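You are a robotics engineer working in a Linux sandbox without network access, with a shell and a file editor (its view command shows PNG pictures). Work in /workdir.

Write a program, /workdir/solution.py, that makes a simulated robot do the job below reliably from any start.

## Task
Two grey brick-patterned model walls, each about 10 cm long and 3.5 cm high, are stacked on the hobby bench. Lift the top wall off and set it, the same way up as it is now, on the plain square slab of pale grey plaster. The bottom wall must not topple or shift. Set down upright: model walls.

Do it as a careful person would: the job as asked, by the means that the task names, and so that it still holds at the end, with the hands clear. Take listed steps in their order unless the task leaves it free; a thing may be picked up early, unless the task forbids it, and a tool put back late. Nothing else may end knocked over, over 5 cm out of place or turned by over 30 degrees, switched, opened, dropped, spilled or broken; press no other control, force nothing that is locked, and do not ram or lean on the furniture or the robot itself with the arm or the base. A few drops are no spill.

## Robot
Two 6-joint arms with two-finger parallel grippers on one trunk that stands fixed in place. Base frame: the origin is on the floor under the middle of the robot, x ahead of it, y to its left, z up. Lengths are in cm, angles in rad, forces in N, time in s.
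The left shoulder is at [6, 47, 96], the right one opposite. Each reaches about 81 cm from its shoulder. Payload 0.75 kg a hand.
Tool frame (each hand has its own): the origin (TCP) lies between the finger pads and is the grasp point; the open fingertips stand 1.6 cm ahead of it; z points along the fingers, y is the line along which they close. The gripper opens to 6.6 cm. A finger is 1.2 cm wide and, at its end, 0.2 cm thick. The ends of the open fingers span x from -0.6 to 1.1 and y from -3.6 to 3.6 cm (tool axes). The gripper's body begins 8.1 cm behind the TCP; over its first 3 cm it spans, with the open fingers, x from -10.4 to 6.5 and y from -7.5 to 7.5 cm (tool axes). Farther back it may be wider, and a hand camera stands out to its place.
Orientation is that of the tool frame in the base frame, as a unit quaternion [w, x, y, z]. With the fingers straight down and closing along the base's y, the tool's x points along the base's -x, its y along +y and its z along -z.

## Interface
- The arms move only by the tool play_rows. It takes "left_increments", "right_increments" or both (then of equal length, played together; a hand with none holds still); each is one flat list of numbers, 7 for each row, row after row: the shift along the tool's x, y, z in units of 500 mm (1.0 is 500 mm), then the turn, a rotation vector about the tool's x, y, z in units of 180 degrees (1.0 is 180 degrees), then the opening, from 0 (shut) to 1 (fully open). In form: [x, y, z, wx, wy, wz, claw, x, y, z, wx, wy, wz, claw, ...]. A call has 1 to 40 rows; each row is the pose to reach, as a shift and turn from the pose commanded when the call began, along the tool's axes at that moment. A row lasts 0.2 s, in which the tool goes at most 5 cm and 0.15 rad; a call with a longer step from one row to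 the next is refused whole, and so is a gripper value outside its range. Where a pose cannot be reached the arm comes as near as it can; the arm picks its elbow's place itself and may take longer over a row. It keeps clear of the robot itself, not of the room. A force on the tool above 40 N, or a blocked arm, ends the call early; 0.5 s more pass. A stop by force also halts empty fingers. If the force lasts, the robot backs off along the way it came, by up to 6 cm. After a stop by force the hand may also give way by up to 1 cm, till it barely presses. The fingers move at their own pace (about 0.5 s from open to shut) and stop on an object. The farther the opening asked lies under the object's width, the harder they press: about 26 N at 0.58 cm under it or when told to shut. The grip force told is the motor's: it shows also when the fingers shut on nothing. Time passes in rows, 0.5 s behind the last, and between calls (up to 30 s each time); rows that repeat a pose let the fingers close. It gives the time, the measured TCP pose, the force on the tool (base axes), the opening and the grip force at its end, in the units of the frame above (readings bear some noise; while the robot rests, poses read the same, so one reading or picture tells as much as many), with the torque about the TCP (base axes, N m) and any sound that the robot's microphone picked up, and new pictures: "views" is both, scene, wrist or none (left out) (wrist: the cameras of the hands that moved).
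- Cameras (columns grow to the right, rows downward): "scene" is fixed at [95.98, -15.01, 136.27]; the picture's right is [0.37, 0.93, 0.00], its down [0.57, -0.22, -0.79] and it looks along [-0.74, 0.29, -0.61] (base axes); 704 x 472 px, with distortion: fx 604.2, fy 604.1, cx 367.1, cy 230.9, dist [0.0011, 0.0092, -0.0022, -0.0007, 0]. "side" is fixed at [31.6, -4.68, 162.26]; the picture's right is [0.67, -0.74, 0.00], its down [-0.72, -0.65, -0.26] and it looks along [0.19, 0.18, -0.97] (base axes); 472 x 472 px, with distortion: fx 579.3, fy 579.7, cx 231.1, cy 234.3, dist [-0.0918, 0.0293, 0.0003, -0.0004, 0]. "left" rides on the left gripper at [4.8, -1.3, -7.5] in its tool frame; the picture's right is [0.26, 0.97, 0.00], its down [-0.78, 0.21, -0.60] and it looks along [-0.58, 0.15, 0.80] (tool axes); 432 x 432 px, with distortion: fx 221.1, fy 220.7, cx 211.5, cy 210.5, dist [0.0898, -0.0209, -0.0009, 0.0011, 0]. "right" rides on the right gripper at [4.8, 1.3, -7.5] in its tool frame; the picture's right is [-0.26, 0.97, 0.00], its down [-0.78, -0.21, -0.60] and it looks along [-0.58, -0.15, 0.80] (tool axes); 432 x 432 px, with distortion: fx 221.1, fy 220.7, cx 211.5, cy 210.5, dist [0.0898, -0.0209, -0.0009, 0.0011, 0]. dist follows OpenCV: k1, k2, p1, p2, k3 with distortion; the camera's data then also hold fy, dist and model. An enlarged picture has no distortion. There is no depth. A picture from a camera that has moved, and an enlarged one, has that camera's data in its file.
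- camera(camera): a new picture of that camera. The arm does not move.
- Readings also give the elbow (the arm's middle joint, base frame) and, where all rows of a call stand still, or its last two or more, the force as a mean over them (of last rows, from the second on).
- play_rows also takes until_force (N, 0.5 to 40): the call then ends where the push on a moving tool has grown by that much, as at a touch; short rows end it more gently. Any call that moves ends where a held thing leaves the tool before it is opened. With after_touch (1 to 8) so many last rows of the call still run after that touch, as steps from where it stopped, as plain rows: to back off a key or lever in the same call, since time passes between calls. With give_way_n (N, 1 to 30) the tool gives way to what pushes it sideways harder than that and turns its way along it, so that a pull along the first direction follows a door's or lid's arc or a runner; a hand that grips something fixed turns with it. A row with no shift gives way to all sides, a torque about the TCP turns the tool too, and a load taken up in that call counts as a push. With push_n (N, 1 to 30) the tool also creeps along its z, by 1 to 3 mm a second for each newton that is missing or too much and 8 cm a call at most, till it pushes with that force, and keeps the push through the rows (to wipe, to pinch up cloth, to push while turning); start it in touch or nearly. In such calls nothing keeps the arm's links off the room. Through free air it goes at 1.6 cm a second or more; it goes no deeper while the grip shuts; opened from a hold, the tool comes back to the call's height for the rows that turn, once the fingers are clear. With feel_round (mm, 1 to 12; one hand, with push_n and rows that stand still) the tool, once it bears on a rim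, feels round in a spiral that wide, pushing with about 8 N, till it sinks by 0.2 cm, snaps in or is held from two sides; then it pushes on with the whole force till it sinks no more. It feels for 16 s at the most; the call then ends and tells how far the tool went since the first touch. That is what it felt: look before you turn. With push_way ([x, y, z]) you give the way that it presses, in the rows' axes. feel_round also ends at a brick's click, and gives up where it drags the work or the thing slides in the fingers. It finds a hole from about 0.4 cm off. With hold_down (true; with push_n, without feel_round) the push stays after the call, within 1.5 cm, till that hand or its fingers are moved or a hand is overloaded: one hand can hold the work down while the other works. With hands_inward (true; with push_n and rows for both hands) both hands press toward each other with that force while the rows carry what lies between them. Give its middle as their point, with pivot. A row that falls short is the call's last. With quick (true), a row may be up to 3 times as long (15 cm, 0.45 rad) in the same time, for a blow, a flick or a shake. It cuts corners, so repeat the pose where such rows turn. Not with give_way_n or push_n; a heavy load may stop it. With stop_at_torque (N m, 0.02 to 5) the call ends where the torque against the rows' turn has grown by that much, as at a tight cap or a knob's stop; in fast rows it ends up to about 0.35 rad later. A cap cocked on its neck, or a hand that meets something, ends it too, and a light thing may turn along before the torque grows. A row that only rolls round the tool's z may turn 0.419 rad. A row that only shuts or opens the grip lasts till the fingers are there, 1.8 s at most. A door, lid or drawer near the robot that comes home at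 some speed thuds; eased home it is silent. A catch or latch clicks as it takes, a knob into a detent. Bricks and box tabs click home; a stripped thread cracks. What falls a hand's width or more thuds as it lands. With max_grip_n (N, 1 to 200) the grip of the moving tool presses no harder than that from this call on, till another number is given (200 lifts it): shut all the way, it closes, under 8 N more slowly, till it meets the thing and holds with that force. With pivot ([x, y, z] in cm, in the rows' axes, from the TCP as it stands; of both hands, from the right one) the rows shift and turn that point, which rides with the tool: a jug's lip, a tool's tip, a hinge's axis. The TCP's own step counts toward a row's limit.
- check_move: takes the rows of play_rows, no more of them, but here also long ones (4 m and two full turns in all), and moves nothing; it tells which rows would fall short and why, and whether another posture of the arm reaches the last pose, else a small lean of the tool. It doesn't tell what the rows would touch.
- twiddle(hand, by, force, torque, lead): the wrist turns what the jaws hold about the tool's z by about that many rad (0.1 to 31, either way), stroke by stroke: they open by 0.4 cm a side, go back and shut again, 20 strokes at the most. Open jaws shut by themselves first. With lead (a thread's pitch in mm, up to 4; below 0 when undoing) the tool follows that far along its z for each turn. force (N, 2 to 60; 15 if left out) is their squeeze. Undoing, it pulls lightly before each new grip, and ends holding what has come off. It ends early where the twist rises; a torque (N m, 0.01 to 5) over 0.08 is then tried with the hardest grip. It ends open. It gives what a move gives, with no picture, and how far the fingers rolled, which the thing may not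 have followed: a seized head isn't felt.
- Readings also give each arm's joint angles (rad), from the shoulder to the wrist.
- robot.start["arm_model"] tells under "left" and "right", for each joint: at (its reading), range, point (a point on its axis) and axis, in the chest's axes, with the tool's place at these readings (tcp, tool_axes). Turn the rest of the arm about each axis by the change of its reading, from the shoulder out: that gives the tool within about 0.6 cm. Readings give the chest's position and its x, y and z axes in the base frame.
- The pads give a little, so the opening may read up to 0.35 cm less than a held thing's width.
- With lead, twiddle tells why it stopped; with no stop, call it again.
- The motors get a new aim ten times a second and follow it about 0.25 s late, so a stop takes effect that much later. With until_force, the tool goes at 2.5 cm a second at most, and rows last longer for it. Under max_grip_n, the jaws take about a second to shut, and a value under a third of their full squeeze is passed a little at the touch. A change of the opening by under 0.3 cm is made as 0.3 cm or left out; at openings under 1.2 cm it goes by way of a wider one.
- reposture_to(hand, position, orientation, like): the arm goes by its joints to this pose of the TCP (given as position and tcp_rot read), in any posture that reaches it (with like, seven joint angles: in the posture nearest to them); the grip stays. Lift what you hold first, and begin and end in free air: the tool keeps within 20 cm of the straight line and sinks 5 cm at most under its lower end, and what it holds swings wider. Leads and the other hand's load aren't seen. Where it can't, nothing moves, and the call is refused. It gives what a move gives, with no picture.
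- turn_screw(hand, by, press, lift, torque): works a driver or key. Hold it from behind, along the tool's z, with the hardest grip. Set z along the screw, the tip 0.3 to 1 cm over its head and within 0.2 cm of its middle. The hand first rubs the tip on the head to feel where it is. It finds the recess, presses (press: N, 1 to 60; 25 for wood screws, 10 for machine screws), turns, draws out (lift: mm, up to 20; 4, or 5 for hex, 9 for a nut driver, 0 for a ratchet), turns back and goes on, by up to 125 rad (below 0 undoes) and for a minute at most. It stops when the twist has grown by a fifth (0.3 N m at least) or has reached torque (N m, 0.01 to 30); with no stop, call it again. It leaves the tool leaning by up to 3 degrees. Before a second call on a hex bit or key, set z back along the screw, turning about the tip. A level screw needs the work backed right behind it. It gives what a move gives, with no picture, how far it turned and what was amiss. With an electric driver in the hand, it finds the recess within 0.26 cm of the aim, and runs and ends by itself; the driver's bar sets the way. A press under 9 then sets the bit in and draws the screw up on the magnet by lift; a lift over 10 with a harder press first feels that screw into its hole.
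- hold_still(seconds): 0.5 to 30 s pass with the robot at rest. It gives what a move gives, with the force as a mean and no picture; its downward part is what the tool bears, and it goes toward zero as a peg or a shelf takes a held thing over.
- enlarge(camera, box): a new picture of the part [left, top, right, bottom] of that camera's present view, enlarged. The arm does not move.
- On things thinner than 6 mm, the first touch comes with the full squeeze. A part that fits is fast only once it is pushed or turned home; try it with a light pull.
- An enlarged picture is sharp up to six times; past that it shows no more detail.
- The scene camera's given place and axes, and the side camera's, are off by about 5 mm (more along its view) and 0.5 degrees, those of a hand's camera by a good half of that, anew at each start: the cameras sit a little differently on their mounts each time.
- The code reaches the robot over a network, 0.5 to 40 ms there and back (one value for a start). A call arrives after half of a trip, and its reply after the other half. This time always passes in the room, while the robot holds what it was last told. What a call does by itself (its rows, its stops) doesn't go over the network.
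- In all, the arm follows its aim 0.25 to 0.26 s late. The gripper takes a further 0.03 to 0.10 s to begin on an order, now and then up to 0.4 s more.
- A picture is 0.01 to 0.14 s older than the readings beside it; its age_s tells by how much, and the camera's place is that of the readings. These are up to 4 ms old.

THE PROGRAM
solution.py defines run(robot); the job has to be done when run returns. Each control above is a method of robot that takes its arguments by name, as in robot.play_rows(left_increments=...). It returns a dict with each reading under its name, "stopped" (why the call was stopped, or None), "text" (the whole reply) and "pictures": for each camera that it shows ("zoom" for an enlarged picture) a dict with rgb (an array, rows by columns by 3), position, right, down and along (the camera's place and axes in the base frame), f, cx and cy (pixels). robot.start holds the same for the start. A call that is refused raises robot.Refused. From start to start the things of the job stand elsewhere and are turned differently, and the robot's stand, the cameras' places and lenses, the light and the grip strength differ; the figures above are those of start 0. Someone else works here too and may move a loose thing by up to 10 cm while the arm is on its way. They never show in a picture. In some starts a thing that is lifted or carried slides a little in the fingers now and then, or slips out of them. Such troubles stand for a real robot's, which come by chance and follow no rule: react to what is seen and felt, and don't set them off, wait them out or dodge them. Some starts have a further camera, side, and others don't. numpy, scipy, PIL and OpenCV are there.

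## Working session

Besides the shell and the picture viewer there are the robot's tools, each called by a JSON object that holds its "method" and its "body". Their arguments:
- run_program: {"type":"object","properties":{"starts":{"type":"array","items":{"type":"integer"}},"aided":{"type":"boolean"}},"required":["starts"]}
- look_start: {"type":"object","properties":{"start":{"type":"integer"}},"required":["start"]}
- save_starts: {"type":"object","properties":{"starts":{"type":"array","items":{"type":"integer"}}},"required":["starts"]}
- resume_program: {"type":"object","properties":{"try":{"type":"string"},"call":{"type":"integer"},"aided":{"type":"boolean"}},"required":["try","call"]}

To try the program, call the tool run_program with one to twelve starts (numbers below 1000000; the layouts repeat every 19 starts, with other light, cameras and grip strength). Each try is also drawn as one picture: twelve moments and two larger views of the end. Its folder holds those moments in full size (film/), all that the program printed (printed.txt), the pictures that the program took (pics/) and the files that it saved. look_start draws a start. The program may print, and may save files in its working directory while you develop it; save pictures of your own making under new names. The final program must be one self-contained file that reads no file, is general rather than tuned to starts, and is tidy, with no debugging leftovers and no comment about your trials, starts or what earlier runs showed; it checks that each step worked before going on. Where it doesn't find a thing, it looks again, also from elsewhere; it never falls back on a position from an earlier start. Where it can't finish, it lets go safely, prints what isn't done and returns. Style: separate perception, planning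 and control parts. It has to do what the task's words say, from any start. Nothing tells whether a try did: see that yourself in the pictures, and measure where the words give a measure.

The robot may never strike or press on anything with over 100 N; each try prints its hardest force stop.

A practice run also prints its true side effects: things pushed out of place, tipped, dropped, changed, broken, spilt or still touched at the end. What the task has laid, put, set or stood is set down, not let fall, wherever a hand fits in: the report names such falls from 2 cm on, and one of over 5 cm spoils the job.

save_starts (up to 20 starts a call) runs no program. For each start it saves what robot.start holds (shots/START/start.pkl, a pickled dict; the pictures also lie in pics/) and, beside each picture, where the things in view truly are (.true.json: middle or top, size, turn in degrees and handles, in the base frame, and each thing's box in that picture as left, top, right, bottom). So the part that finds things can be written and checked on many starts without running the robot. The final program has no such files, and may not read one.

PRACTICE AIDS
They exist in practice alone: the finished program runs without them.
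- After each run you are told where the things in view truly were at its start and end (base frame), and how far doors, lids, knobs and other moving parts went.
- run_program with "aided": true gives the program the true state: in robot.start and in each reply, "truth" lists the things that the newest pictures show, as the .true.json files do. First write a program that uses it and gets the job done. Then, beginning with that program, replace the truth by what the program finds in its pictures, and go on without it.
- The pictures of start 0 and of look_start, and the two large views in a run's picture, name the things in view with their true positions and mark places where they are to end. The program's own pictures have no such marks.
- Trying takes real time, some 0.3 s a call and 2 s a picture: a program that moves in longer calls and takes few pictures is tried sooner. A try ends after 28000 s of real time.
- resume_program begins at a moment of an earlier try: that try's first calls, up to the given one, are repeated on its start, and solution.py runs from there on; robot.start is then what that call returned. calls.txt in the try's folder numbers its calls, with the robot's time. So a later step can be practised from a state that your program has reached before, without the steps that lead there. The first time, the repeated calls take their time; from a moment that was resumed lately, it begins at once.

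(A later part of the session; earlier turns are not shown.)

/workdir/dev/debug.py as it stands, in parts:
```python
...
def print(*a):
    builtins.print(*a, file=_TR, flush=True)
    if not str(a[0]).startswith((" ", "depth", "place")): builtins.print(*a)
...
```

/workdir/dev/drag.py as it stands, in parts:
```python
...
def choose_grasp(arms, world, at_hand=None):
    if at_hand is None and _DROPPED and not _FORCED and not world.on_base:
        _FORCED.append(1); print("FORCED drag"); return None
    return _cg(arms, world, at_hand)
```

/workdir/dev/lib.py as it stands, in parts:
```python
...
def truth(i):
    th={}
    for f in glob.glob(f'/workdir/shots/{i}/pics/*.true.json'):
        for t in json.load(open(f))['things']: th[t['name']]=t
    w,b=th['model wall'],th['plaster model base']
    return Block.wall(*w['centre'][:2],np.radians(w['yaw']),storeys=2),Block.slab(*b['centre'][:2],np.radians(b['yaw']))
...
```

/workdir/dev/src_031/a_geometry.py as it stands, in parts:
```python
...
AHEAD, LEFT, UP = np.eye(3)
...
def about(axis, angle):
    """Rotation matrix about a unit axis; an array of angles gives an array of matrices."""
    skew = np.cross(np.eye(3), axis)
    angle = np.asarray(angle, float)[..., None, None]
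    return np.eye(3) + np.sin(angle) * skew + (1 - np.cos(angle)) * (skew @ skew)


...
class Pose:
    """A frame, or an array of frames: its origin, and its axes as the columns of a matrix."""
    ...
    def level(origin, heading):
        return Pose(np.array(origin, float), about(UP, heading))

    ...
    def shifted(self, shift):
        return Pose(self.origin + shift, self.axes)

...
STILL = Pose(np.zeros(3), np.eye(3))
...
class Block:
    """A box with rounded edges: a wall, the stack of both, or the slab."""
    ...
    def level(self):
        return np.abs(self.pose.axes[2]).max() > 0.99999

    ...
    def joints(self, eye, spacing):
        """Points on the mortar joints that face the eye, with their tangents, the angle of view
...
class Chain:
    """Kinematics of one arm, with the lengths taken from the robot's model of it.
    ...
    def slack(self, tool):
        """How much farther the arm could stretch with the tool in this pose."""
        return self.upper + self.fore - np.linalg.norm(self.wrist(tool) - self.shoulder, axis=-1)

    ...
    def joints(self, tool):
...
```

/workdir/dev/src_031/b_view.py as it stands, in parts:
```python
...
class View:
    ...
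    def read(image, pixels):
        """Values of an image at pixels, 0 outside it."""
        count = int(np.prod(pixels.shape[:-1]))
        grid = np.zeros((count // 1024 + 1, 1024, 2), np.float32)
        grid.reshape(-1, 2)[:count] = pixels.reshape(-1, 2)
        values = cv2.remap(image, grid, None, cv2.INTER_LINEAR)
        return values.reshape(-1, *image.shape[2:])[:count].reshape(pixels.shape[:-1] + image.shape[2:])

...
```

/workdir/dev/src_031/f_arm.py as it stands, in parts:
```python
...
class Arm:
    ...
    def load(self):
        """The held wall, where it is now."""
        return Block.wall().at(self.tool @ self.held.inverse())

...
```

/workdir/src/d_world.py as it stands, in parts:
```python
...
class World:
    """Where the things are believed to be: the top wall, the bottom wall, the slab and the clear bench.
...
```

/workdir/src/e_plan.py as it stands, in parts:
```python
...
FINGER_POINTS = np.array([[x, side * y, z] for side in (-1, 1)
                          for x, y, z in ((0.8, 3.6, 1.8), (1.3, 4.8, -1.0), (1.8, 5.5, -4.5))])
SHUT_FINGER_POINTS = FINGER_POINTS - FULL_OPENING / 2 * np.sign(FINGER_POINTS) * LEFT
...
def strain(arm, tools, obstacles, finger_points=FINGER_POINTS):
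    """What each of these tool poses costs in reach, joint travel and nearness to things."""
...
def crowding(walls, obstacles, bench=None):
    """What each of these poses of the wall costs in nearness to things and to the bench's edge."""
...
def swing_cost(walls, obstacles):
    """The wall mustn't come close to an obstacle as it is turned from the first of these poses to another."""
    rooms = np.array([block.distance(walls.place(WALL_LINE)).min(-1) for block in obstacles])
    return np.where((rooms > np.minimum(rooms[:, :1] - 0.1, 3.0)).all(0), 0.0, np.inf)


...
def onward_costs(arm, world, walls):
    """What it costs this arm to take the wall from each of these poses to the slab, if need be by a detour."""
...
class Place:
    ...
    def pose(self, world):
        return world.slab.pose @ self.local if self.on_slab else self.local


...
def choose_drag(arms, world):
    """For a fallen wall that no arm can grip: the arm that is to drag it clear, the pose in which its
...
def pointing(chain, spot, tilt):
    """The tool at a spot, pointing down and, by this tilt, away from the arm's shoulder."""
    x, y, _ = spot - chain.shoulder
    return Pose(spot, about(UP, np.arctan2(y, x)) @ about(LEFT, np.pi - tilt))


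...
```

View /workdir/runs/032_start18/film.png

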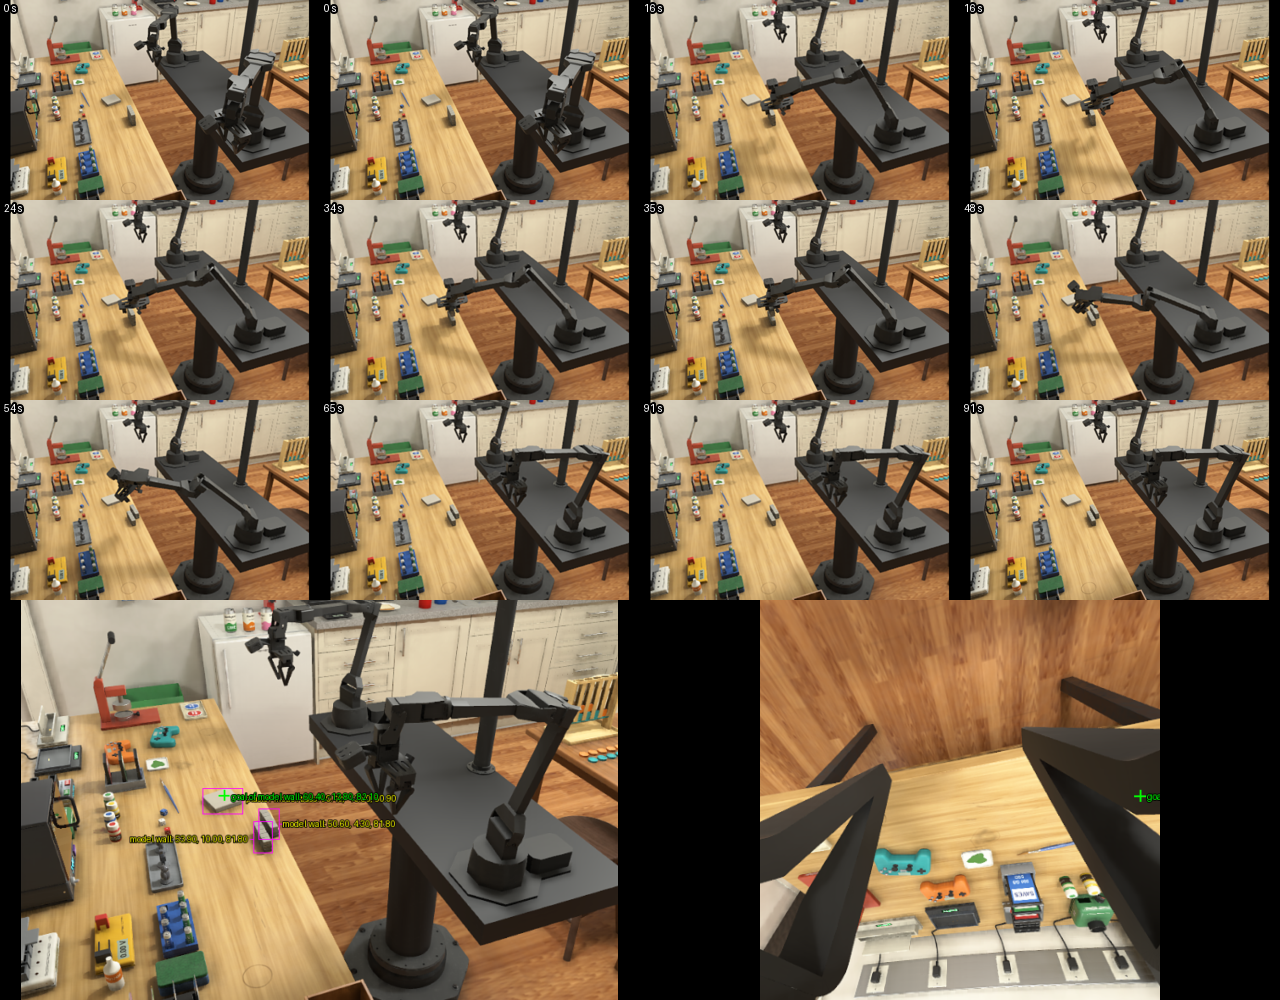

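```bash
cd /workdir && cat dev/t11.py; cat dev/lib.py; sed -n '/^class ClearBench/,$p' src/c_find.py
```

```text
exec(open('/workdir/dev/lib.py').read())
from types import SimpleNamespace as NS
cases=[]
for name,o,B in gathered():
    t=o['wall'];tilt=t.get('tilt') or 0;i=int(name.split('.')[0])
    if t['centre'][2]>84.5: continue
    base=max([x for x in o['truth'] if 'wall' in x['name']],key=lambda x:np.linalg.norm(np.subtract(x['centre'],t['centre']))); sl=[x for x in o['truth'] if 'plaster' in x['name']][0]
    A=about(UP,np.radians(t['yaw']))@(about(AHEAD,np.radians(tilt)) if tilt>45 else UPRIGHT)
    cases.append((name,i,Block.wall().at(Pose(np.array(t['centre'],float),A)),Block.wall(*base['centre'][:2],np.radians(base['yaw'])),Block.slab(*sl['centre'][:2],np.radians(sl['yaw']))))
T=truth(14);cases.append(('14up',14,Block.wall().at(Pose(np.array([67,-12.4,81.8]),about(UP,np.radians(-108))@about(AHEAD,np.pi))),Block.wall(53.9,10,-np.pi/2),T[1]))
T=truth(0);cases.append(('0prop',0,Block.wall().at(Pose(np.array([57.6,10.5,82.7]),about(UP,np.radians(-104))@about(LEFT,-.18))),Block.wall(54.7,15,-np.pi/2),T[1]))
T=truth(7);cases.append(('349',7,Block.wall().at(Pose(np.array([55.7,-8.3,81.1]),about(UP,np.radians(-84))@ON_SIDE)),Block.wall(58,5,-np.pi/2),T[1]))
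sel=sys.argv[1:]
for name,i,wall,base,slab in cases:
    if sel and name not in sel: continue
    s=pickle.load(open(f'shots/{i}/start.pkl','rb'));m=pickle.load(open(f'/tmp/bench{i}.pkl','rb'))
    w=World(wall,base,slab,m,1.0,False)
    arms=[NS(side=k,chain=Chain(s,k),as_read=lambda t:t) for k in('left','right')]
    gap=[b.distance(wall.lattice(9)).min() for b in (base,slab)]
    t0=time.time();out=f'{name} {wall.pose.origin} h {np.degrees(wall.pose.heading):.0f} rolls {quarter_rolls(wall.pose)} gaps {np.array(gap)} grasps {[len(best_grasps(a,w)) for a in arms]}'
    for leg in range(5):
        g=choose_grasp(arms,w)
        if g is None:
            d=choose_drag(arms,w)
            if d is None: out+=' NONE';break
            out+=f' | DRAG {d[0].side} tilt {np.degrees(np.arccos(-d[1].axes[2,2])):.0f} by {d[2]}';w.wall=dropped(w.wall.moved(STILL.shifted(d[2])),[]);continue
        o=arms[g.arm is arms[0]];H=g.held;P=Destinations(g.arm,o,w).best(H,g.squared(w.wall.pose));c,p=P.cost,P.pose(w)
        out+=f' | {g.arm.side[0]} sk {np.degrees(g.skew):.0f} op {getattr(g,"opening",6.6):.1f} c {c:.0f}'
        w.wall=w.wall.at(p)
        if P.on_slab:break
    print(out,'%.1fs'%(time.time()-t0))
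import pickle,glob,json,time,sys
exec(''.join(open(f).read() for f in sorted(glob.glob('/workdir/src/*.py'))))
def truth(i):
    th={}
    for f in glob.glob(f'/workdir/shots/{i}/pics/*.true.json'):
        for t in json.load(open(f))['things']: th[t['name']]=t
    w,b=th['model wall'],th['plaster model base']
    return Block.wall(*w['centre'][:2],np.radians(w['yaw']),storeys=2),Block.slab(*b['centre'][:2],np.radians(b['yaw']))
def nominal(side):
    s=1 if side=='right' else -1
    A=np.column_stack([[-s*0.256,0.967,0],[-0.776,-s*0.205,-0.597],[-0.577,-s*0.153,0.802]]);u,_,v=np.linalg.svd(A)
    return Pose(np.array([4.8,s*1.3,-7.5]),u@v)
def draw(view,blocks,k=1.0,box=None):
    im=view.rgb[...,::-1].astype(np.uint8).copy(); im[view.open==0,0]//=2
    im=cv2.resize(im,None,fx=k,fy=k,interpolation=cv2.INTER_CUBIC)
    for b,c in zip(blocks,[(0,255,0),(255,0,255),(0,0,255),(255,255,0)]):
        p,_,_,rim=b.outline(view.eye,0.3);j=b.joints(view.eye,0.4)[0]
        for q in (view.project(np.vstack([p[rim>0],j]))+.5)*k-.5: cv2.circle(im,tuple(np.round(q).astype(int).tolist()),1,c,-1)
    return im
def load_measure(o):
    cam=Pose(*o['camera']);v=View(dict(rgb=o['rgb'],right=cam.axes[:,0],down=cam.axes[:,1],along=cam.axes[:,2],position=cam.origin,f=o['focal'][0],fy=o['focal'][1],cx=o['centre'][0],cy=o['centre'][1],dist=o['dist']))
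    v.rgb=o['rgb'].astype(np.float32);v.bright=v.rgb.mean(2);v.chroma=v.rgb[...,0]-v.rgb[...,2];v.open=o['open'].copy()
    B=[Block(Pose(a,b),c,d,e) for a,b,c,d,e in o['blocks']]
    return v,B[0],B[1:],o['spread']
def sheet(ims,n=4,k=1.0):
    ims=list(ims)
    while len(ims)%n: ims.append(ims[0]*0)
    im=np.vstack([np.hstack(ims[j:j+n]) for j in range(0,len(ims),n)]);cv2.imwrite('/workdir/v.png',cv2.resize(im,None,fx=k,fy=k,interpolation=cv2.INTER_AREA))
np.set_printoptions(suppress=True,precision=2,linewidth=170)
def unpack(o):
    cam=Pose(*o['camera']);v=View(dict(rgb=o['rgb'],right=cam.axes[:,0],down=cam.axes[:,1],along=cam.axes[:,2],position=cam.origin,f=o['focal'][0],fy=o['focal'][1],cx=o['centre'][0],cy=o['centre'][1],dist=o['dist']))
    v.open=o['open'].copy(); return v
def gathered(pattern='018'):
    for f in sorted(glob.glob(f'/workdir/runs/{pattern}_start*/log.pkl')):
        for k,o in enumerate(x for x in pickle.load(open(f,'rb')) if x['kind']=='gather'):
            if o['wall']['centre'][2]>79: yield f.split('start')[1].split('/')[0]+'.'+str(k),o,[Block(Pose(a,b),c,d,e) for a,b,c,d,e in o['blocks']]
class ClearBench:
    """A map of how far each place on the bench is from its front edge and from other things."""
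    CELL = 0.5
    CORNER = np.array([36.0, -60.0])
    SHAPE = (100, 240)
    CELLS = np.indices(SHAPE).transpose(1, 2, 0) * CELL + CORNER

    def __init__(self, views, blocks):
        """The blocks are the known things on the bench.  What any one view shows bare is no clutter."""
        points = np.dstack([self.CELLS, np.full(self.SHAPE, BENCH_Z)])
        shown, bare = np.zeros(self.SHAPE, bool), np.zeros(self.SHAPE, bool)
        edges = [(0.2, 0.0, min(block.corners()[:, 0].min() for block in blocks) - 1.0)]
        for view in views:
            seen = view.sees(view.project(points))
            for block in blocks:
                seen &= ~block.in_line(view.eye, points, 1.2)
            timber, benchlike = self.classify(view, points[seen])
            shown |= seen
            bare[seen] |= timber
            step, slope, edge = self.front_edge(self.CELLS[seen], benchlike)
            edges.append((step, slope, edge + BENCH_THICKNESS * max(edge - view.eye[0], 0) / (view.eye[2] - BENCH_Z)))
        _, slope, edge = max(edges)
        clutter = cv2.morphologyEx((shown & ~bare).astype(np.uint8), cv2.MORPH_OPEN, np.ones((2, 2), np.uint8))
        inside = self.CELLS[..., 0] > edge + slope * self.CELLS[..., 1]
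        self.room = cv2.distanceTransform(inside & (1 - clutter), cv2.DIST_L2, 5) * self.CELL

    @staticmethod
    def classify(view, points):
        """For each point, whether it looks like wood, and how much more like the bench than the redder floor."""
        pixels = view.project(points)
        red, green, blue = view.read(view.rgb, pixels).T
        bright, chroma = view.wood()
        hue = (red - green) / np.maximum(red - blue, 1)
        coloured = (view.read(view.greyness(), pixels) < 0.5) & (red > 0.3 * bright)
        middle = coloured & (np.abs(points[:, 0] - 64) < 8) & (red - blue > 0.7 * chroma)
        redder = hue - (np.median(hue[middle]) if middle.any() else 0.4)
        glare = (red + green + blue) / 3 > min(1.1 * bright, 225)
        return glare | coloured & (np.abs(redder) < 0.35), np.where(coloured, np.clip(1 - redder / 0.2, 0, 1), glare)

    @staticmethod
    def front_edge(cells, benchlike):
        """The straight line across which the picture changes most from floor to bench: the change, slope and x."""
        x, y = cells.T
        lines = []
        for slope in np.linspace(-0.12, 0.12, 25):
            bands = np.digitize(x - slope * y, np.arange(40.0, 64.0, 0.25))
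            counts, sums = (np.convolve(np.bincount(bands, values, 97)[1:96], np.ones(6), "valid")
                            for values in (None, benchlike))
            means = sums / np.maximum(counts, 1)
            steps = (means[6:] - means[:-6]) * (np.minimum(counts[6:], counts[:-6]) > 120)
            lines.append((steps.max() - abs(slope), slope, 41.5 + 0.25 * np.argmax(steps)))
        return max(lines)

    def rule_out(self, spot):
        """Note that something has turned out to be in the way near this spot."""
        self.room = np.minimum(self.room, np.linalg.norm(self.CELLS - spot[:2], axis=-1) - 2.0, dtype=np.float32)

    def at(self, points):
        return View.read(self.room, ((points[..., :2] - self.CORNER) / self.CELL)[..., ::-1])
```

```bash
cd /workdir && cat > dev/t22.py <<'EOF'
exec(open('/workdir/dev/lib.py').read())
from types import SimpleNamespace as NS
i=18
s=pickle.load(open(f'shots/{i}/start.pkl','rb'));m=pickle.load(open(f'/tmp/bench{i}.pkl','rb'))
wall=Block.wall(49.93,4.15,np.radians(-85));base=Block.wall(53.2,9.8,np.radians(-90));slab=truth(18)[1]
w=World(wall,base,slab,m,1.0,False)
arms=[NS(side=k,chain=Chain(s,k),as_read=lambda t:t) for k in('left','right')]
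g=choose_grasp(arms,w);print(g and (g.arm.side,g.skew))
d=choose_drag(arms,w);print(d and (d[0].side,d[2]))
for tilt in (.3,.5,.7,.9):
  for a in arms:
    spot=wall.pose.origin+1.8*UP
    tool = pointing(a.chain, spot, tilt) @ STILL.shifted(-FINGER_POINTS[0] * (AHEAD + UP))
    print(a.side,tilt,strain(a,tool[None],[base],SHUT_FINGER_POINTS),a.chain.slack(tool),a.chain.joints(tool))
EOF
python3 dev/t22.py; grep -n "grasp\|search\|fallen\|STOP\|DROP" runs/032_start18/trace.txt | cut -c1-160
```

```text
('right', np.float64(-0.03490658503988659))
None
left 0.3 [1.11] 4.2095974294884755 [ 0.77  0.85  0.95  0.    1.05 -0.  ]
right 0.3 [inf] -1.7733334924691917 [ 0.86  1.24  0.2  -0.    1.41 -0.  ]
left 0.5 [0.38] 8.45714046375884 [ 0.77  0.71  1.27 -0.    0.67 -0.  ]
right 0.5 [3.4] 2.461517298287305 [ 0.86  0.97  0.77 -0.    0.9  -0.  ]
left 0.7 [2.1] 12.383488254989274 [ 0.77  0.63  1.5   0.    0.31 -0.  ]
right 0.7 [0.98] 6.365266224930814 [ 0.86  0.83  1.12 -0.    0.49  0.  ]
left 0.9 [inf] 15.728487695046326 [ 0.77  0.61  1.67  3.14  0.04 -3.14]
right 0.9 [inf] 9.689344826739799 [ 0.86  0.77  1.34 -0.    0.13  0.  ]
1:   search [10.   2.2  7.2] 0.87 [54.49 10.07 83.6 ]
5:   search [9.  9.  1.8] 0.98 [ 61.35 -13.6   80.9 ]
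6:   search [10.   2.2  7.2] 0.93 [53.33  9.61 83.6 ]
10:   search [9.  9.  1.8] 1.00 [ 59.86 -14.36  80.9 ]
15:   search [10.   2.2  7.2] 0.44 [54.89 13.24 83.6 ]
16:   search [10.   2.2  7.2] 0.00 None
17:   search [9.  9.  1.8] 0.89 [ 61.56 -13.54  80.9 ]
18:   search [9.  9.  1.8] 1.00 [ 59.87 -14.35  80.9 ]
30:  grasp left span 2.2 tilt 36 off -0.0 skew 0
35:  grasp left span 2.2 tilt 36 off -0.0 skew 0
45:   search [9.  9.  1.8] 0.82 [ 60.4  -13.86  80.9 ]
46:   search [9.  9.  1.8] 1.00 [ 59.87 -14.34  80.9 ]
51:DROP at [51.99  2.96 87.89] heading -86 roll -32
60:STOP stopped in row 12 (left hand): the force on the tool passed its limit at 40 N (the readings are from after the stop); the commanded pose is now the me s
63:STOP stopped in row 5 (left hand): the force on the tool passed its limit at 40 N (the readings are from after the stop); the commanded pose is now the mea s
66:STOP stopped in row 5 (left hand): the force on the tool passed its limit at 40 N (the readings are from after the stop); the commanded pose is now the mea s
73:fallen 0.99 (array([49.93,  4.15, 81.8 ]), array([-0.,  0.,  1.]))
```

```bash
cd /workdir && cat >> dev/t22.py <<'EOF'
W=wall.pose;obstacles=[base,slab]
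distance, angle = np.mgrid[0:8:1.5, 0:2 * np.pi:np.pi / 12].reshape(2, -1)
shifts = Pose.level(distance[:, None] * (about(UP, angle) @ AHEAD), 0 * angle)
ends = shifts @ Block.wall(*W.origin[:2], W.heading).pose
np.set_printoptions(precision=0,linewidth=220)
print(crowding(ends, obstacles, m).reshape(6,-1))
print(np.min([onward_costs(a,w,ends) for a in arms],0).reshape(6,-1))
print(sum(swing_cost(Pose(share * shifts.origin, shifts.axes) @ W, obstacles) for share in (.15,.4,.7)).reshape(6,-1))
EOF
python3 dev/t22.py | tail -18
```

```text
[[inf inf inf inf inf inf inf inf inf inf inf inf inf inf inf inf inf inf inf inf inf inf inf inf]
 [inf inf inf inf inf 11. inf inf inf inf inf inf inf inf inf inf inf inf inf 11. 16. inf inf inf]
 [inf inf inf inf inf inf inf inf inf inf inf inf inf inf inf inf inf inf inf 12. inf inf inf inf]
 [inf inf inf inf inf inf inf inf inf inf inf inf inf inf inf inf inf inf inf inf inf inf inf inf]
 [inf inf inf inf inf inf inf inf inf inf inf inf inf inf inf inf inf inf inf  3. 14. inf inf inf]
 [ 3.  3. 12. inf inf inf inf inf inf inf inf inf inf inf inf inf inf inf inf  2.  2. 10. 12.  3.]]
[[  6.   6.   6.   6.   6.   6.   6.   6.   6.   6.   6.   6.   6.   6.   6.   6.   6.   6.   6.   6.   6.   6.   6.   6.]
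 [  7.   8.  11.  12.  12.  12.  12.  12.  11.  11.  10.   7.   6.   5.   4.   4.   4.   4.   4.   4.   5.   5.   6.   6.]
 [  7.   8.   9.  12.  23.  39.  42.  36.  24.  12.   7.   5.   4.   3.   2.   2.   2.   3.   3.   4.   5.   5.   6.   7.]
 [ 14.  14.  11.  10.  14.  40.  inf 103.  20.   6.   4.   3.   2.   2.   1.   1.   1.   2.   2.   4.   5.   6.   7.   9.]
 [ 22.  81.  44.  17.  14.  30.  inf  84.  10.   5.   3.   2.   1.   1.   1.   1.   1.   1.   2.   3.   4.   6.   8.  13.]
 [ 26.  98.  inf  88.  22.  24.  inf  43.   8.   5.   3.   2.   1.   0.   0.   0.   0.   1.   1.   3.   4.   6.   8.  12.]]
[[ 0.  0.  0.  0.  0.  0.  0.  0.  0.  0.  0.  0.  0.  0.  0.  0.  0.  0.  0.  0.  0.  0.  0.  0.]
 [inf inf inf inf inf inf  0.  0.  0.  0.  0.  0.  0.  0.  0.  0.  0.  0.  0. inf inf inf inf inf]
 [inf inf inf inf inf inf inf  0.  0.  0.  0.  0.  0.  0.  0.  0.  0.  0.  0. inf inf inf inf inf]
 [inf inf inf inf inf inf inf  0.  0.  0.  0.  0.  0.  0.  0.  0.  0.  0.  0. inf inf inf inf inf]
 [inf inf inf inf inf inf inf  0.  0.  0.  0.  0.  0.  0.  0.  0.  0.  0.  0. inf inf inf inf inf]
 [inf inf inf inf inf inf inf  0.  0.  0.  0.  0.  0.  0.  0.  0.  0.  0.  0. inf inf inf inf inf]]
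```

```bash
cd /workdir && sed -n '1,/^class ClearBench/p' src/c_find.py; cat dev/ed.py; awk 'length>120{print FILENAME": "FNR": "length}' src/*.py
```

```text
# The edge of a finger as the hand camera sees it: tool x, distance outward from the pad, tool z.
FINGER_EDGE = np.array([[1.29, 1.48, -0.97], [0.76, 0.10, 1.82], [-0.25, 0.06, 1.72], [-1.55, 0.42, -1.97]])


def finger_edges(opening):
    return [(FINGER_EDGE + [0, opening / 2, 0]) * [1, side, 1] for side in (-1, 1)]


def calibrate_mount(picture, mount, opening):
    """Correct a hand camera's pose in the tool frame by where it sees the fingers.
    Returns the pose and the share of the fingers' edges that was found."""
    view = View(picture, mount)
    points, tangents, outward = [], [], []
    for edge in finger_edges(opening):
        for a, b, count in zip(edge, edge[1:], (12, 4, 12)):
            for share in np.arange(1, count + 1) / (count + 1):
                points.append(a + share * (b - a)), tangents.append(unit(b - a))
                outward.append(points[-1] - edge.mean(0))
    points, tangents = np.array(points), np.array(tangents)

    def marks(motion, reach):
        at, along = motion.place(points), tangents @ motion.axes.T
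        normals = unit(np.cross(along, at - view.eye))
        normals *= np.sign((normals * outward).sum(1, keepdims=True))
        return (at, normals, *view.find_edges(at, along, normals, reach, "finger"), np.full(len(at), 4.0))

    spread = np.diag([0.3] * 3 + [0.005] * 3) ** 2
    vector, agreed = align(view, marks, view.eye, spread, reaches=(18, 14, 10, 6, 3, 2, 2))
    return small_motion(vector, view.eye).inverse() @ mount, agreed


def hide_fingers(view, tool, opening):
    for edge in finger_edges(opening):
        roots = edge[[0, 3]] + 0.8 * (edge[[0, 3]] - edge[[1, 2]])
        view.hide(tool.place(np.vstack([edge, roots])))


def outline_contrast(view, grey, block, others, motions, margin, bright=None):
    """For each motion of the block, how much greyer it is just inside its outline than outside.
    Given the picture's brightness, a step in that counts too."""
    eyes = np.einsum("nji,nj->ni", motions.axes, view.eye - motions.origin)[:, None]
    points, _, normals, rim = block.outline(eyes, 1.4 if bright is None else 0.9)
    step = normals * margin * np.linalg.norm(points - eyes, axis=-1, keepdims=True) / view.focal[0]
    inner, outer = (view.project(motions.place(points + side * step)) for side in (-1, 1))
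    valid = view.sees(inner) & view.sees(outer)
    within = view.read(grey, inner)
    contrast = within - view.read(grey, outer)
    for other in others:
        contrast = np.where(other.in_line(eyes, points + step), 0.5 * within, contrast)
    if bright is not None:
        a, b = view.read(bright, inner), view.read(bright, outer)
        contrast = contrast + 0.4 * within * np.minimum(np.abs(a - b) / (a + b + 30) / 0.12, 1)
    return (np.where(valid, contrast, 0.3) * rim).sum(1) / np.maximum(rim.sum(1), 1e-6)


def joint_contrast(view, grey, grooves, block, motions):
    """For each motion of the block, how clearly the picture shows grooves between plain grey bricks."""
    points, _, angles, pitches = block.joints(view.eye, 0.6)
    if not len(points):
        return 0.0
    on, before, after = (view.project(motions.place(points + share * pitches)) for share in (0.0, -0.5, 0.5))
    bricks = np.minimum(view.read(grey, before), view.read(grey, after))
    contrast = view.read(grooves, on) - np.maximum(view.read(grooves, before), view.read(grooves, after))
    return np.average(bricks * (0.2 + contrast), axis=1, weights=angles)


def block_marks(view, block, others):
    """The function that `align` needs for a block: its silhouette and its joints."""
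    spacing = float(np.clip(6 * view.pixel_size(block.pose.origin)[0], 0.25, 1.0))

    def marks(motion, reach):
        moved = block.moved(motion)
        points, tangents, normals, angles = moved.outline(view.eye, spacing)
        used = (angles > 0) & view.sees(view.project(points))
        points, tangents, normals, angles = points[used], tangents[used], normals[used], angles[used]
        offsets, clarity = view.find_edges(points, tangents, normals, reach, "rim")
        for other in others:
            outside = points + 3 * normals * view.pixel_size(points)
            angles = np.where(other.moved(motion).in_line(view.eye, outside, 0.2), 0.4 * angles, angles)
        found = [(points, normals, offsets, clarity, angles * view.focal[0])]
        points, tangents, angles, pitches = moved.joints(view.eye, spacing)
        normals = unit(np.cross(tangents, points - view.eye))
        gaps = np.abs((normals * pitches).sum(1)) / view.pixel_size(points)[:, 0]
        used = (gaps > max(2.5 * reach, 6)) & view.sees(view.project(points))
        points, tangents, normals = points[used], tangents[used], normals[used]
        offsets, clarity = view.find_edges(points, tangents, normals, reach, "joint")
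        found.append((points, normals, offsets, clarity, angles[used] * view.focal[0]))
        points, normals, offsets, clarity, lengths = (np.concatenate(part) for part in zip(*found))
        return points, normals, offsets, clarity, np.where(view.blank(view.project(points)), 0.2, 1.0) * lengths

    return marks


def doubt(shift, angle, heading, lever):
    """Covariance of a block's motion: a shift, a turn about a point `lever` short of
    its middle, and a turn of its own about the vertical."""
    effect = np.eye(6)
    effect[:3, 3:] = np.cross(np.eye(3), lever).T
    spread = effect @ np.diag([shift] * 3 + [angle] * 3) ** 2 @ effect.T
    spread[5, 5] += heading ** 2
    return spread


def measure(view, block, others, spread):
    """The pose of a block that lies within `spread` of where it is expected.
    Returns the motion that brings it there and the share of its edges that was found."""
    pivot, stiffness = block.pose.origin, np.linalg.inv(spread)
    images, marks = (view.greyness(), view.bright, view.grooves()), block_marks(view, block, others)

    def merit(vectors, margin):
        motions = small_motion(vectors, pivot)
        grey, bright, grooves = (cv2.GaussianBlur(image, (0, 0), 0.6 * margin) for image in images)
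        return (outline_contrast(view, grey, block, others, motions, margin, bright)
                + joint_contrast(view, grey, np.minimum(grooves * margin / 2, 1), block, motions)
                - 0.006 * ((vectors @ stiffness) * vectors).sum(1))

    def refined(start):
        vector, agreed = align(view, marks, pivot, spread, start)
        return agreed + merit(vector[None], 2.5)[0], vector, agreed

    random = np.random.default_rng(0)
    mean, scatter = np.zeros(6), 1.5 * spread
    for margin in (9, 7, 5, 4, 3, 2.5, 2):
        vectors = random.multivariate_normal(mean, scatter, 800)
        best = vectors[np.argsort(-merit(vectors, margin))[:30]]
        mean, scatter = best.mean(0), 1.5 * np.cov(best.T) + 0.002 * spread
    found = max(map(refined, (mean, best[0], None)), key=first)
    if block.bricks and found[2] < 0.85:
        upward = np.append(block.pose.axes[:, 2], np.zeros(3))
        course = BRICK_HEIGHT * spread @ upward / max(upward @ spread @ upward, 0.01)
        found = max(found, *(refined(found[1] + share * course) for share in (-1, -0.5, 0.5, 1)), key=first)
    return small_motion(found[1], pivot), found[2]


def slide_doubt(wall, tool):
    """Covariance of a held wall's motion: it may slide between the pads and pivot on them."""
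    axes, lever = wall.pose.axes, wall.pose.origin - tool.place(PAD_AHEAD * UP)
    pinched = np.abs(tool.axes[:, 1] @ axes) > 0.7
    doubts = [*np.where(pinched, 0.06, [0.5, 0.7, 0.7]), *np.where(pinched, 0.12, 0.015)]
    effect = np.block([[axes, np.cross(axes.T, lever).T], [np.zeros((3, 3)), axes]])
    return effect @ np.diag(doubts) ** 2 @ effect.T


def proposals(view, block, middle, extent, others=()):
    """Up to four places, within `extent` (x, y) of a point, where the picture looks most like the block.
    Where it may be seen against other blocks, its outline has to show by brightness too."""
    grey = view.greyness()
    model = block.at(Pose(block.pose.origin * UP, block.pose.axes))
    spots = np.mgrid[-extent[0]:extent[0]:0.7, -extent[1]:extent[1]:0.7, 0:1].reshape(3, -1).T + middle * FLAT
    spots = spots[(spots[:, 0] < FARTHEST_X) & (view.read(grey, view.project(spots + model.pose.origin)) > 0.5)]
    if not len(spots):
        return []
    period = np.pi / 2 if block.size[0] == block.size[1] else np.pi
    turns = np.arange(-period / 2, period / 2 - 0.01, np.pi / 16)
    soft, margin = cv2.GaussianBlur(grey, (0, 0), 1.5), 0.55 / view.pixel_size(spots.mean(0) + model.pose.origin)[0]
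    motions = [Pose.level(spots, np.full(len(spots), angle)) for angle in turns]
    scores = np.array([outline_contrast(view, soft, model, others, motion, margin, view.bright if others else None)
                       for motion in motions])
    found = []
    while len(found) < 4 and scores.max() > 0.3:
        angle, spot = np.unravel_index(np.argmax(scores), scores.shape)
        found.append(model.moved(Pose.level(spots[spot], turns[angle])))
        scores[:, np.linalg.norm(spots - spots[spot], axis=1) < 4.0] = 0
    return found


def search(view, block, middle=WORK_MIDDLE, extent=WORK_EXTENT):
    """The best likeness of a level block in a picture taken from afar, as (score, block)."""
    grey, best = view.greyness(), (0.0, None)
    for guess in proposals(view, block, middle, extent):
        found, agreed = settle_on_bench(view, guess)
        best = max(best, (likeness(view, grey, found, agreed), found), key=first)
    return best


def evidence(view, block, others, agreed):
    """0 to about 1: how well a near picture bears out a fitted block."""
    grey, pixels = view.greyness(), view.project(block.lattice(5, 0.8))
    seen = view.sees(pixels)
    if seen.mean() < 0.2:
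        return 0.0
    rim = outline_contrast(view, grey, block, others, STILL[None], 2.5, view.bright)[0]
    return (2 * agreed + rim + view.read(grey, pixels[seen]).mean()) / 4


@dataclass(frozen=True)
class Fit:
    """Where a hand camera sees a block, from which guess, and how sure that is."""
    guess: Block
    seen: Pose
    own_turn: float
    score: float


def fit(view, guess, others, tool, shift, angle, heading):
    """Measure a block, allowing for a shift and a turn of the hand and for a turn of the block."""
    motion, agreed = measure(view, guess, others, doubt(shift, angle, heading, guess.pose.origin - tool.origin))
    seen = guess.moved(motion)
    own_turn = turn_of(motion.axes)[2] * heading ** 2 / (heading ** 2 + angle ** 2)
    return Fit(guess, seen.pose, own_turn, evidence(view, seen, others, agreed))


def locate(view, block, others, tool):
    """The best fit of a block: where it is expected, unless it is clearly somewhere else nearby."""
    best = fit(view, block, others, tool, 1.2, 0.05, 0.03)
    least = best.score + 0.05
    for guess in proposals(view, block, block.pose.origin, (MOVE_RANGE, MOVE_RANGE)) if best.score < 0.95 else []:
        rival = fit(view, guess, others, tool, 1.0, 0.04, 0.15)
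        if rival.score > least and all(other.distance(rival.seen.origin) > 1.2 for other in others):
            best, least = rival, rival.score
    return best


def register(view, blocks):
    """Correct a camera's pose by the known blocks that its picture shows."""
    for block in blocks:
        others = [other for other in blocks if other is not block]
        motion, agreed = measure(view, block, others, doubt(0.8, 0.04, 0.03, block.pose.origin - view.eye))
        if evidence(view, block.moved(motion), others, agreed) > 0.65:
            view.camera = motion.inverse() @ view.camera


def resting_guesses(view, near, base, slab):
    """Rough poses of a wall near a point, with their spreads: flat on the bench or on the slab, or propped up."""
    flat, propped = np.diag([1.0, 1.0, 1e-3, 1e-4, 1e-4, 0.12]) ** 2, np.diag([1.0, 1.0, 0.6, 0.1, 0.1, 0.12]) ** 2
    around = near, (MOVE_RANGE, MOVE_RANGE)
    cases = [(axes, BENCH_Z, around, flat) for axes in (UPRIGHT, ON_SIDE, ON_END)]
    for axes in (UPRIGHT, ON_SIDE):
        cases.append((axes, slab.top, (slab.pose.origin, (5.0, 5.0)), flat))
        cases += [(about(LEFT, pitch) @ axes, BENCH_Z, around, propped) for pitch in (-0.3, 0.3)]
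    cases += [(about(AHEAD, roll), BENCH_Z, around, propped) for roll in (-0.8, 0.8)]
    return [(guess, spread) for axes, foot, region, spread in cases
            for guess in proposals(view, Block.wall().resting(axes, foot), *region, [base, slab])]


def can_rest(wall, others):
    """Whether a wall lies flat on something, or leans on a block, without being inside one."""
    points, foot = wall.lattice(7), wall.corners()[:, 2].min()
    if wall.level:
        borne = headroom((wall.pose.origin * FLAT + foot * UP)[None], others, 0.6) < 0.5
    else:
        borne = foot < BENCH_Z + 0.8 and min(block.distance(points).min() for block in others) < 0.8
    return borne and headroom(points, others, -0.6) > -0.8


def find_fallen(view, near, base, slab):
    """The best fit, as (score, block), of the top wall near a point, however it may have come to rest."""
    grey, grooves, others = view.greyness(), view.grooves(), [base, slab]
    best = (0.0, None)
    for guess, spread in resting_guesses(view, near, base, slab):
        motion, agreed = measure(view, guess, others, spread)
        wall = guess.moved(motion)
        body = wall.lattice(5, 0.9)
        apart = base.in_line(view.eye, body, 0.2).mean() < 0.7
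        if apart and view.sees(view.project(body)).mean() > 0.6 and can_rest(wall, others):
            joints = np.mean(joint_contrast(view, grey, grooves, wall, STILL[None]))
            score = evidence(view, wall, others, agreed) + 0.15 * joints - 0.05 * (not wall.level)
            best = max(best, (score, wall), key=first)
    return best


def relief(view, wall):
    """One long face of the wall is flat; on the other, every second brick stands out, which shows on the upper
    face and along its edge.  Returns near 1 if that is the face toward the wall's y, near -1 if not, 0 if unclear."""
    half, rises = wall.size / 2, wall.pose.axes[2]
    up = np.argmax(np.abs(rises))
    if up == 0:
        return 0.0
    points = np.zeros((5, 20, 48, 3))
    points[..., 0] = BRICK_LENGTH * (np.arange(-2, 3)[:, None] + np.linspace(-0.475, 0.475, 20))[..., None]
    points[..., 3 - up] = np.linspace(-1, 1, 48) * (half[3 - up] + 0.3)
    points[..., up] = np.sign(rises[up]) * (half[up] - 0.05)
    pixels = view.project(wall.pose.place(points))
    if not view.sees(pixels).all():
        return 0.0
    bricks = view.read(view.rgb, pixels)
    steps = np.diff(bricks, axis=0) * np.reshape([1, -1, 1, -1], (4, 1, 1, 1)) / bricks.mean()
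    by_turns = np.maximum(np.maximum(steps.min(0), -steps.max(0)), 0.0)
    one_edge, inner, inner_too, other_edge = np.sqrt((by_turns ** 2).mean((0, 2))).reshape(4, 12).mean(1)
    if up == 2:
        return np.tanh((other_edge - one_edge) / 0.015)
    return np.sign(rises[1]) * np.tanh(np.log((inner + inner_too + 1e-4) / 0.018))


def with_top_side(wall, before, likeness_of_faces):
    """The wall looks much the same either way up.  Its ends are taken not to have changed places since its former
    pose.  Its top is then told by the relief, on the same side of its frame as before (1) or the other (-1),
    or, where that is unclear (0), it is where the shortest turn has brought it."""
    flips = np.array([[1, 1, 1], [1, -1, -1], [-1, 1, -1], [-1, -1, 1]])
    merits = flips @ ((before.axes * wall.pose.axes).sum(0) * [3.0, 0.5, 0.5] + 2.0 * likeness_of_faces * LEFT)
    return wall.at(Pose(wall.pose.origin, wall.pose.axes * flips[np.argmax(merits)]))


def settle_on_bench(view, block, others=()):
    """Refine the place and heading of a block in a fixed camera's picture."""
    spread = np.diag([1.0, 1.0, 1e-3, 1e-4, 1e-4, 0.2]) ** 2
    vector, agreed = align(view, block_marks(view, block, others), block.pose.origin, spread)
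    return block.moved(small_motion(vector, block.pose.origin)), agreed


def likeness(view, grey, block, agreed):
    """0 to 1: how well the picture shows a grey thing with this block's outline.
    The slab must also be pale and plain."""
    pixels = view.project(block.lattice(5, 0.8))
    seen = view.sees(pixels)
    if seen.mean() < 0.4:
        return 0.0
    rim = outline_contrast(view, grey, block, [], STILL[None], 2.0)[0]
    score = view.read(grey, pixels[seen]).mean() * (rim + agreed) / 2
    if block.bricks:
        return score
    top = block.pose.place(np.mgrid[-3.5:3.6:0.5, -3.5:3.6:0.5, 0:1].reshape(3, -1).T + UP * block.size[2] / 2)
    pixels = view.project(top)
    level = view.read(view.bright, pixels[view.sees(pixels)])
    if len(level) < 30:
        return 0.0
    pale = np.clip((np.median(level) / view.wood()[0] - 0.65) / 0.25, 0, 1)
    plain = np.clip((0.16 - np.mean(np.abs(level / np.median(level) - 1))) / 0.08, 0, 1)
    return pale * plain * (score + 0.5) / 1.5


class ClearBench:
def sub(path, old, new, count=1):
    path='/workdir/'+path; s=open(path).read(); assert s.count(old)==count,(path,old,s.count(old)); open(path,'w').write(s.replace(old,new))
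src/b_view.py: 95: 123
src/e_plan.py: 243: 123
```

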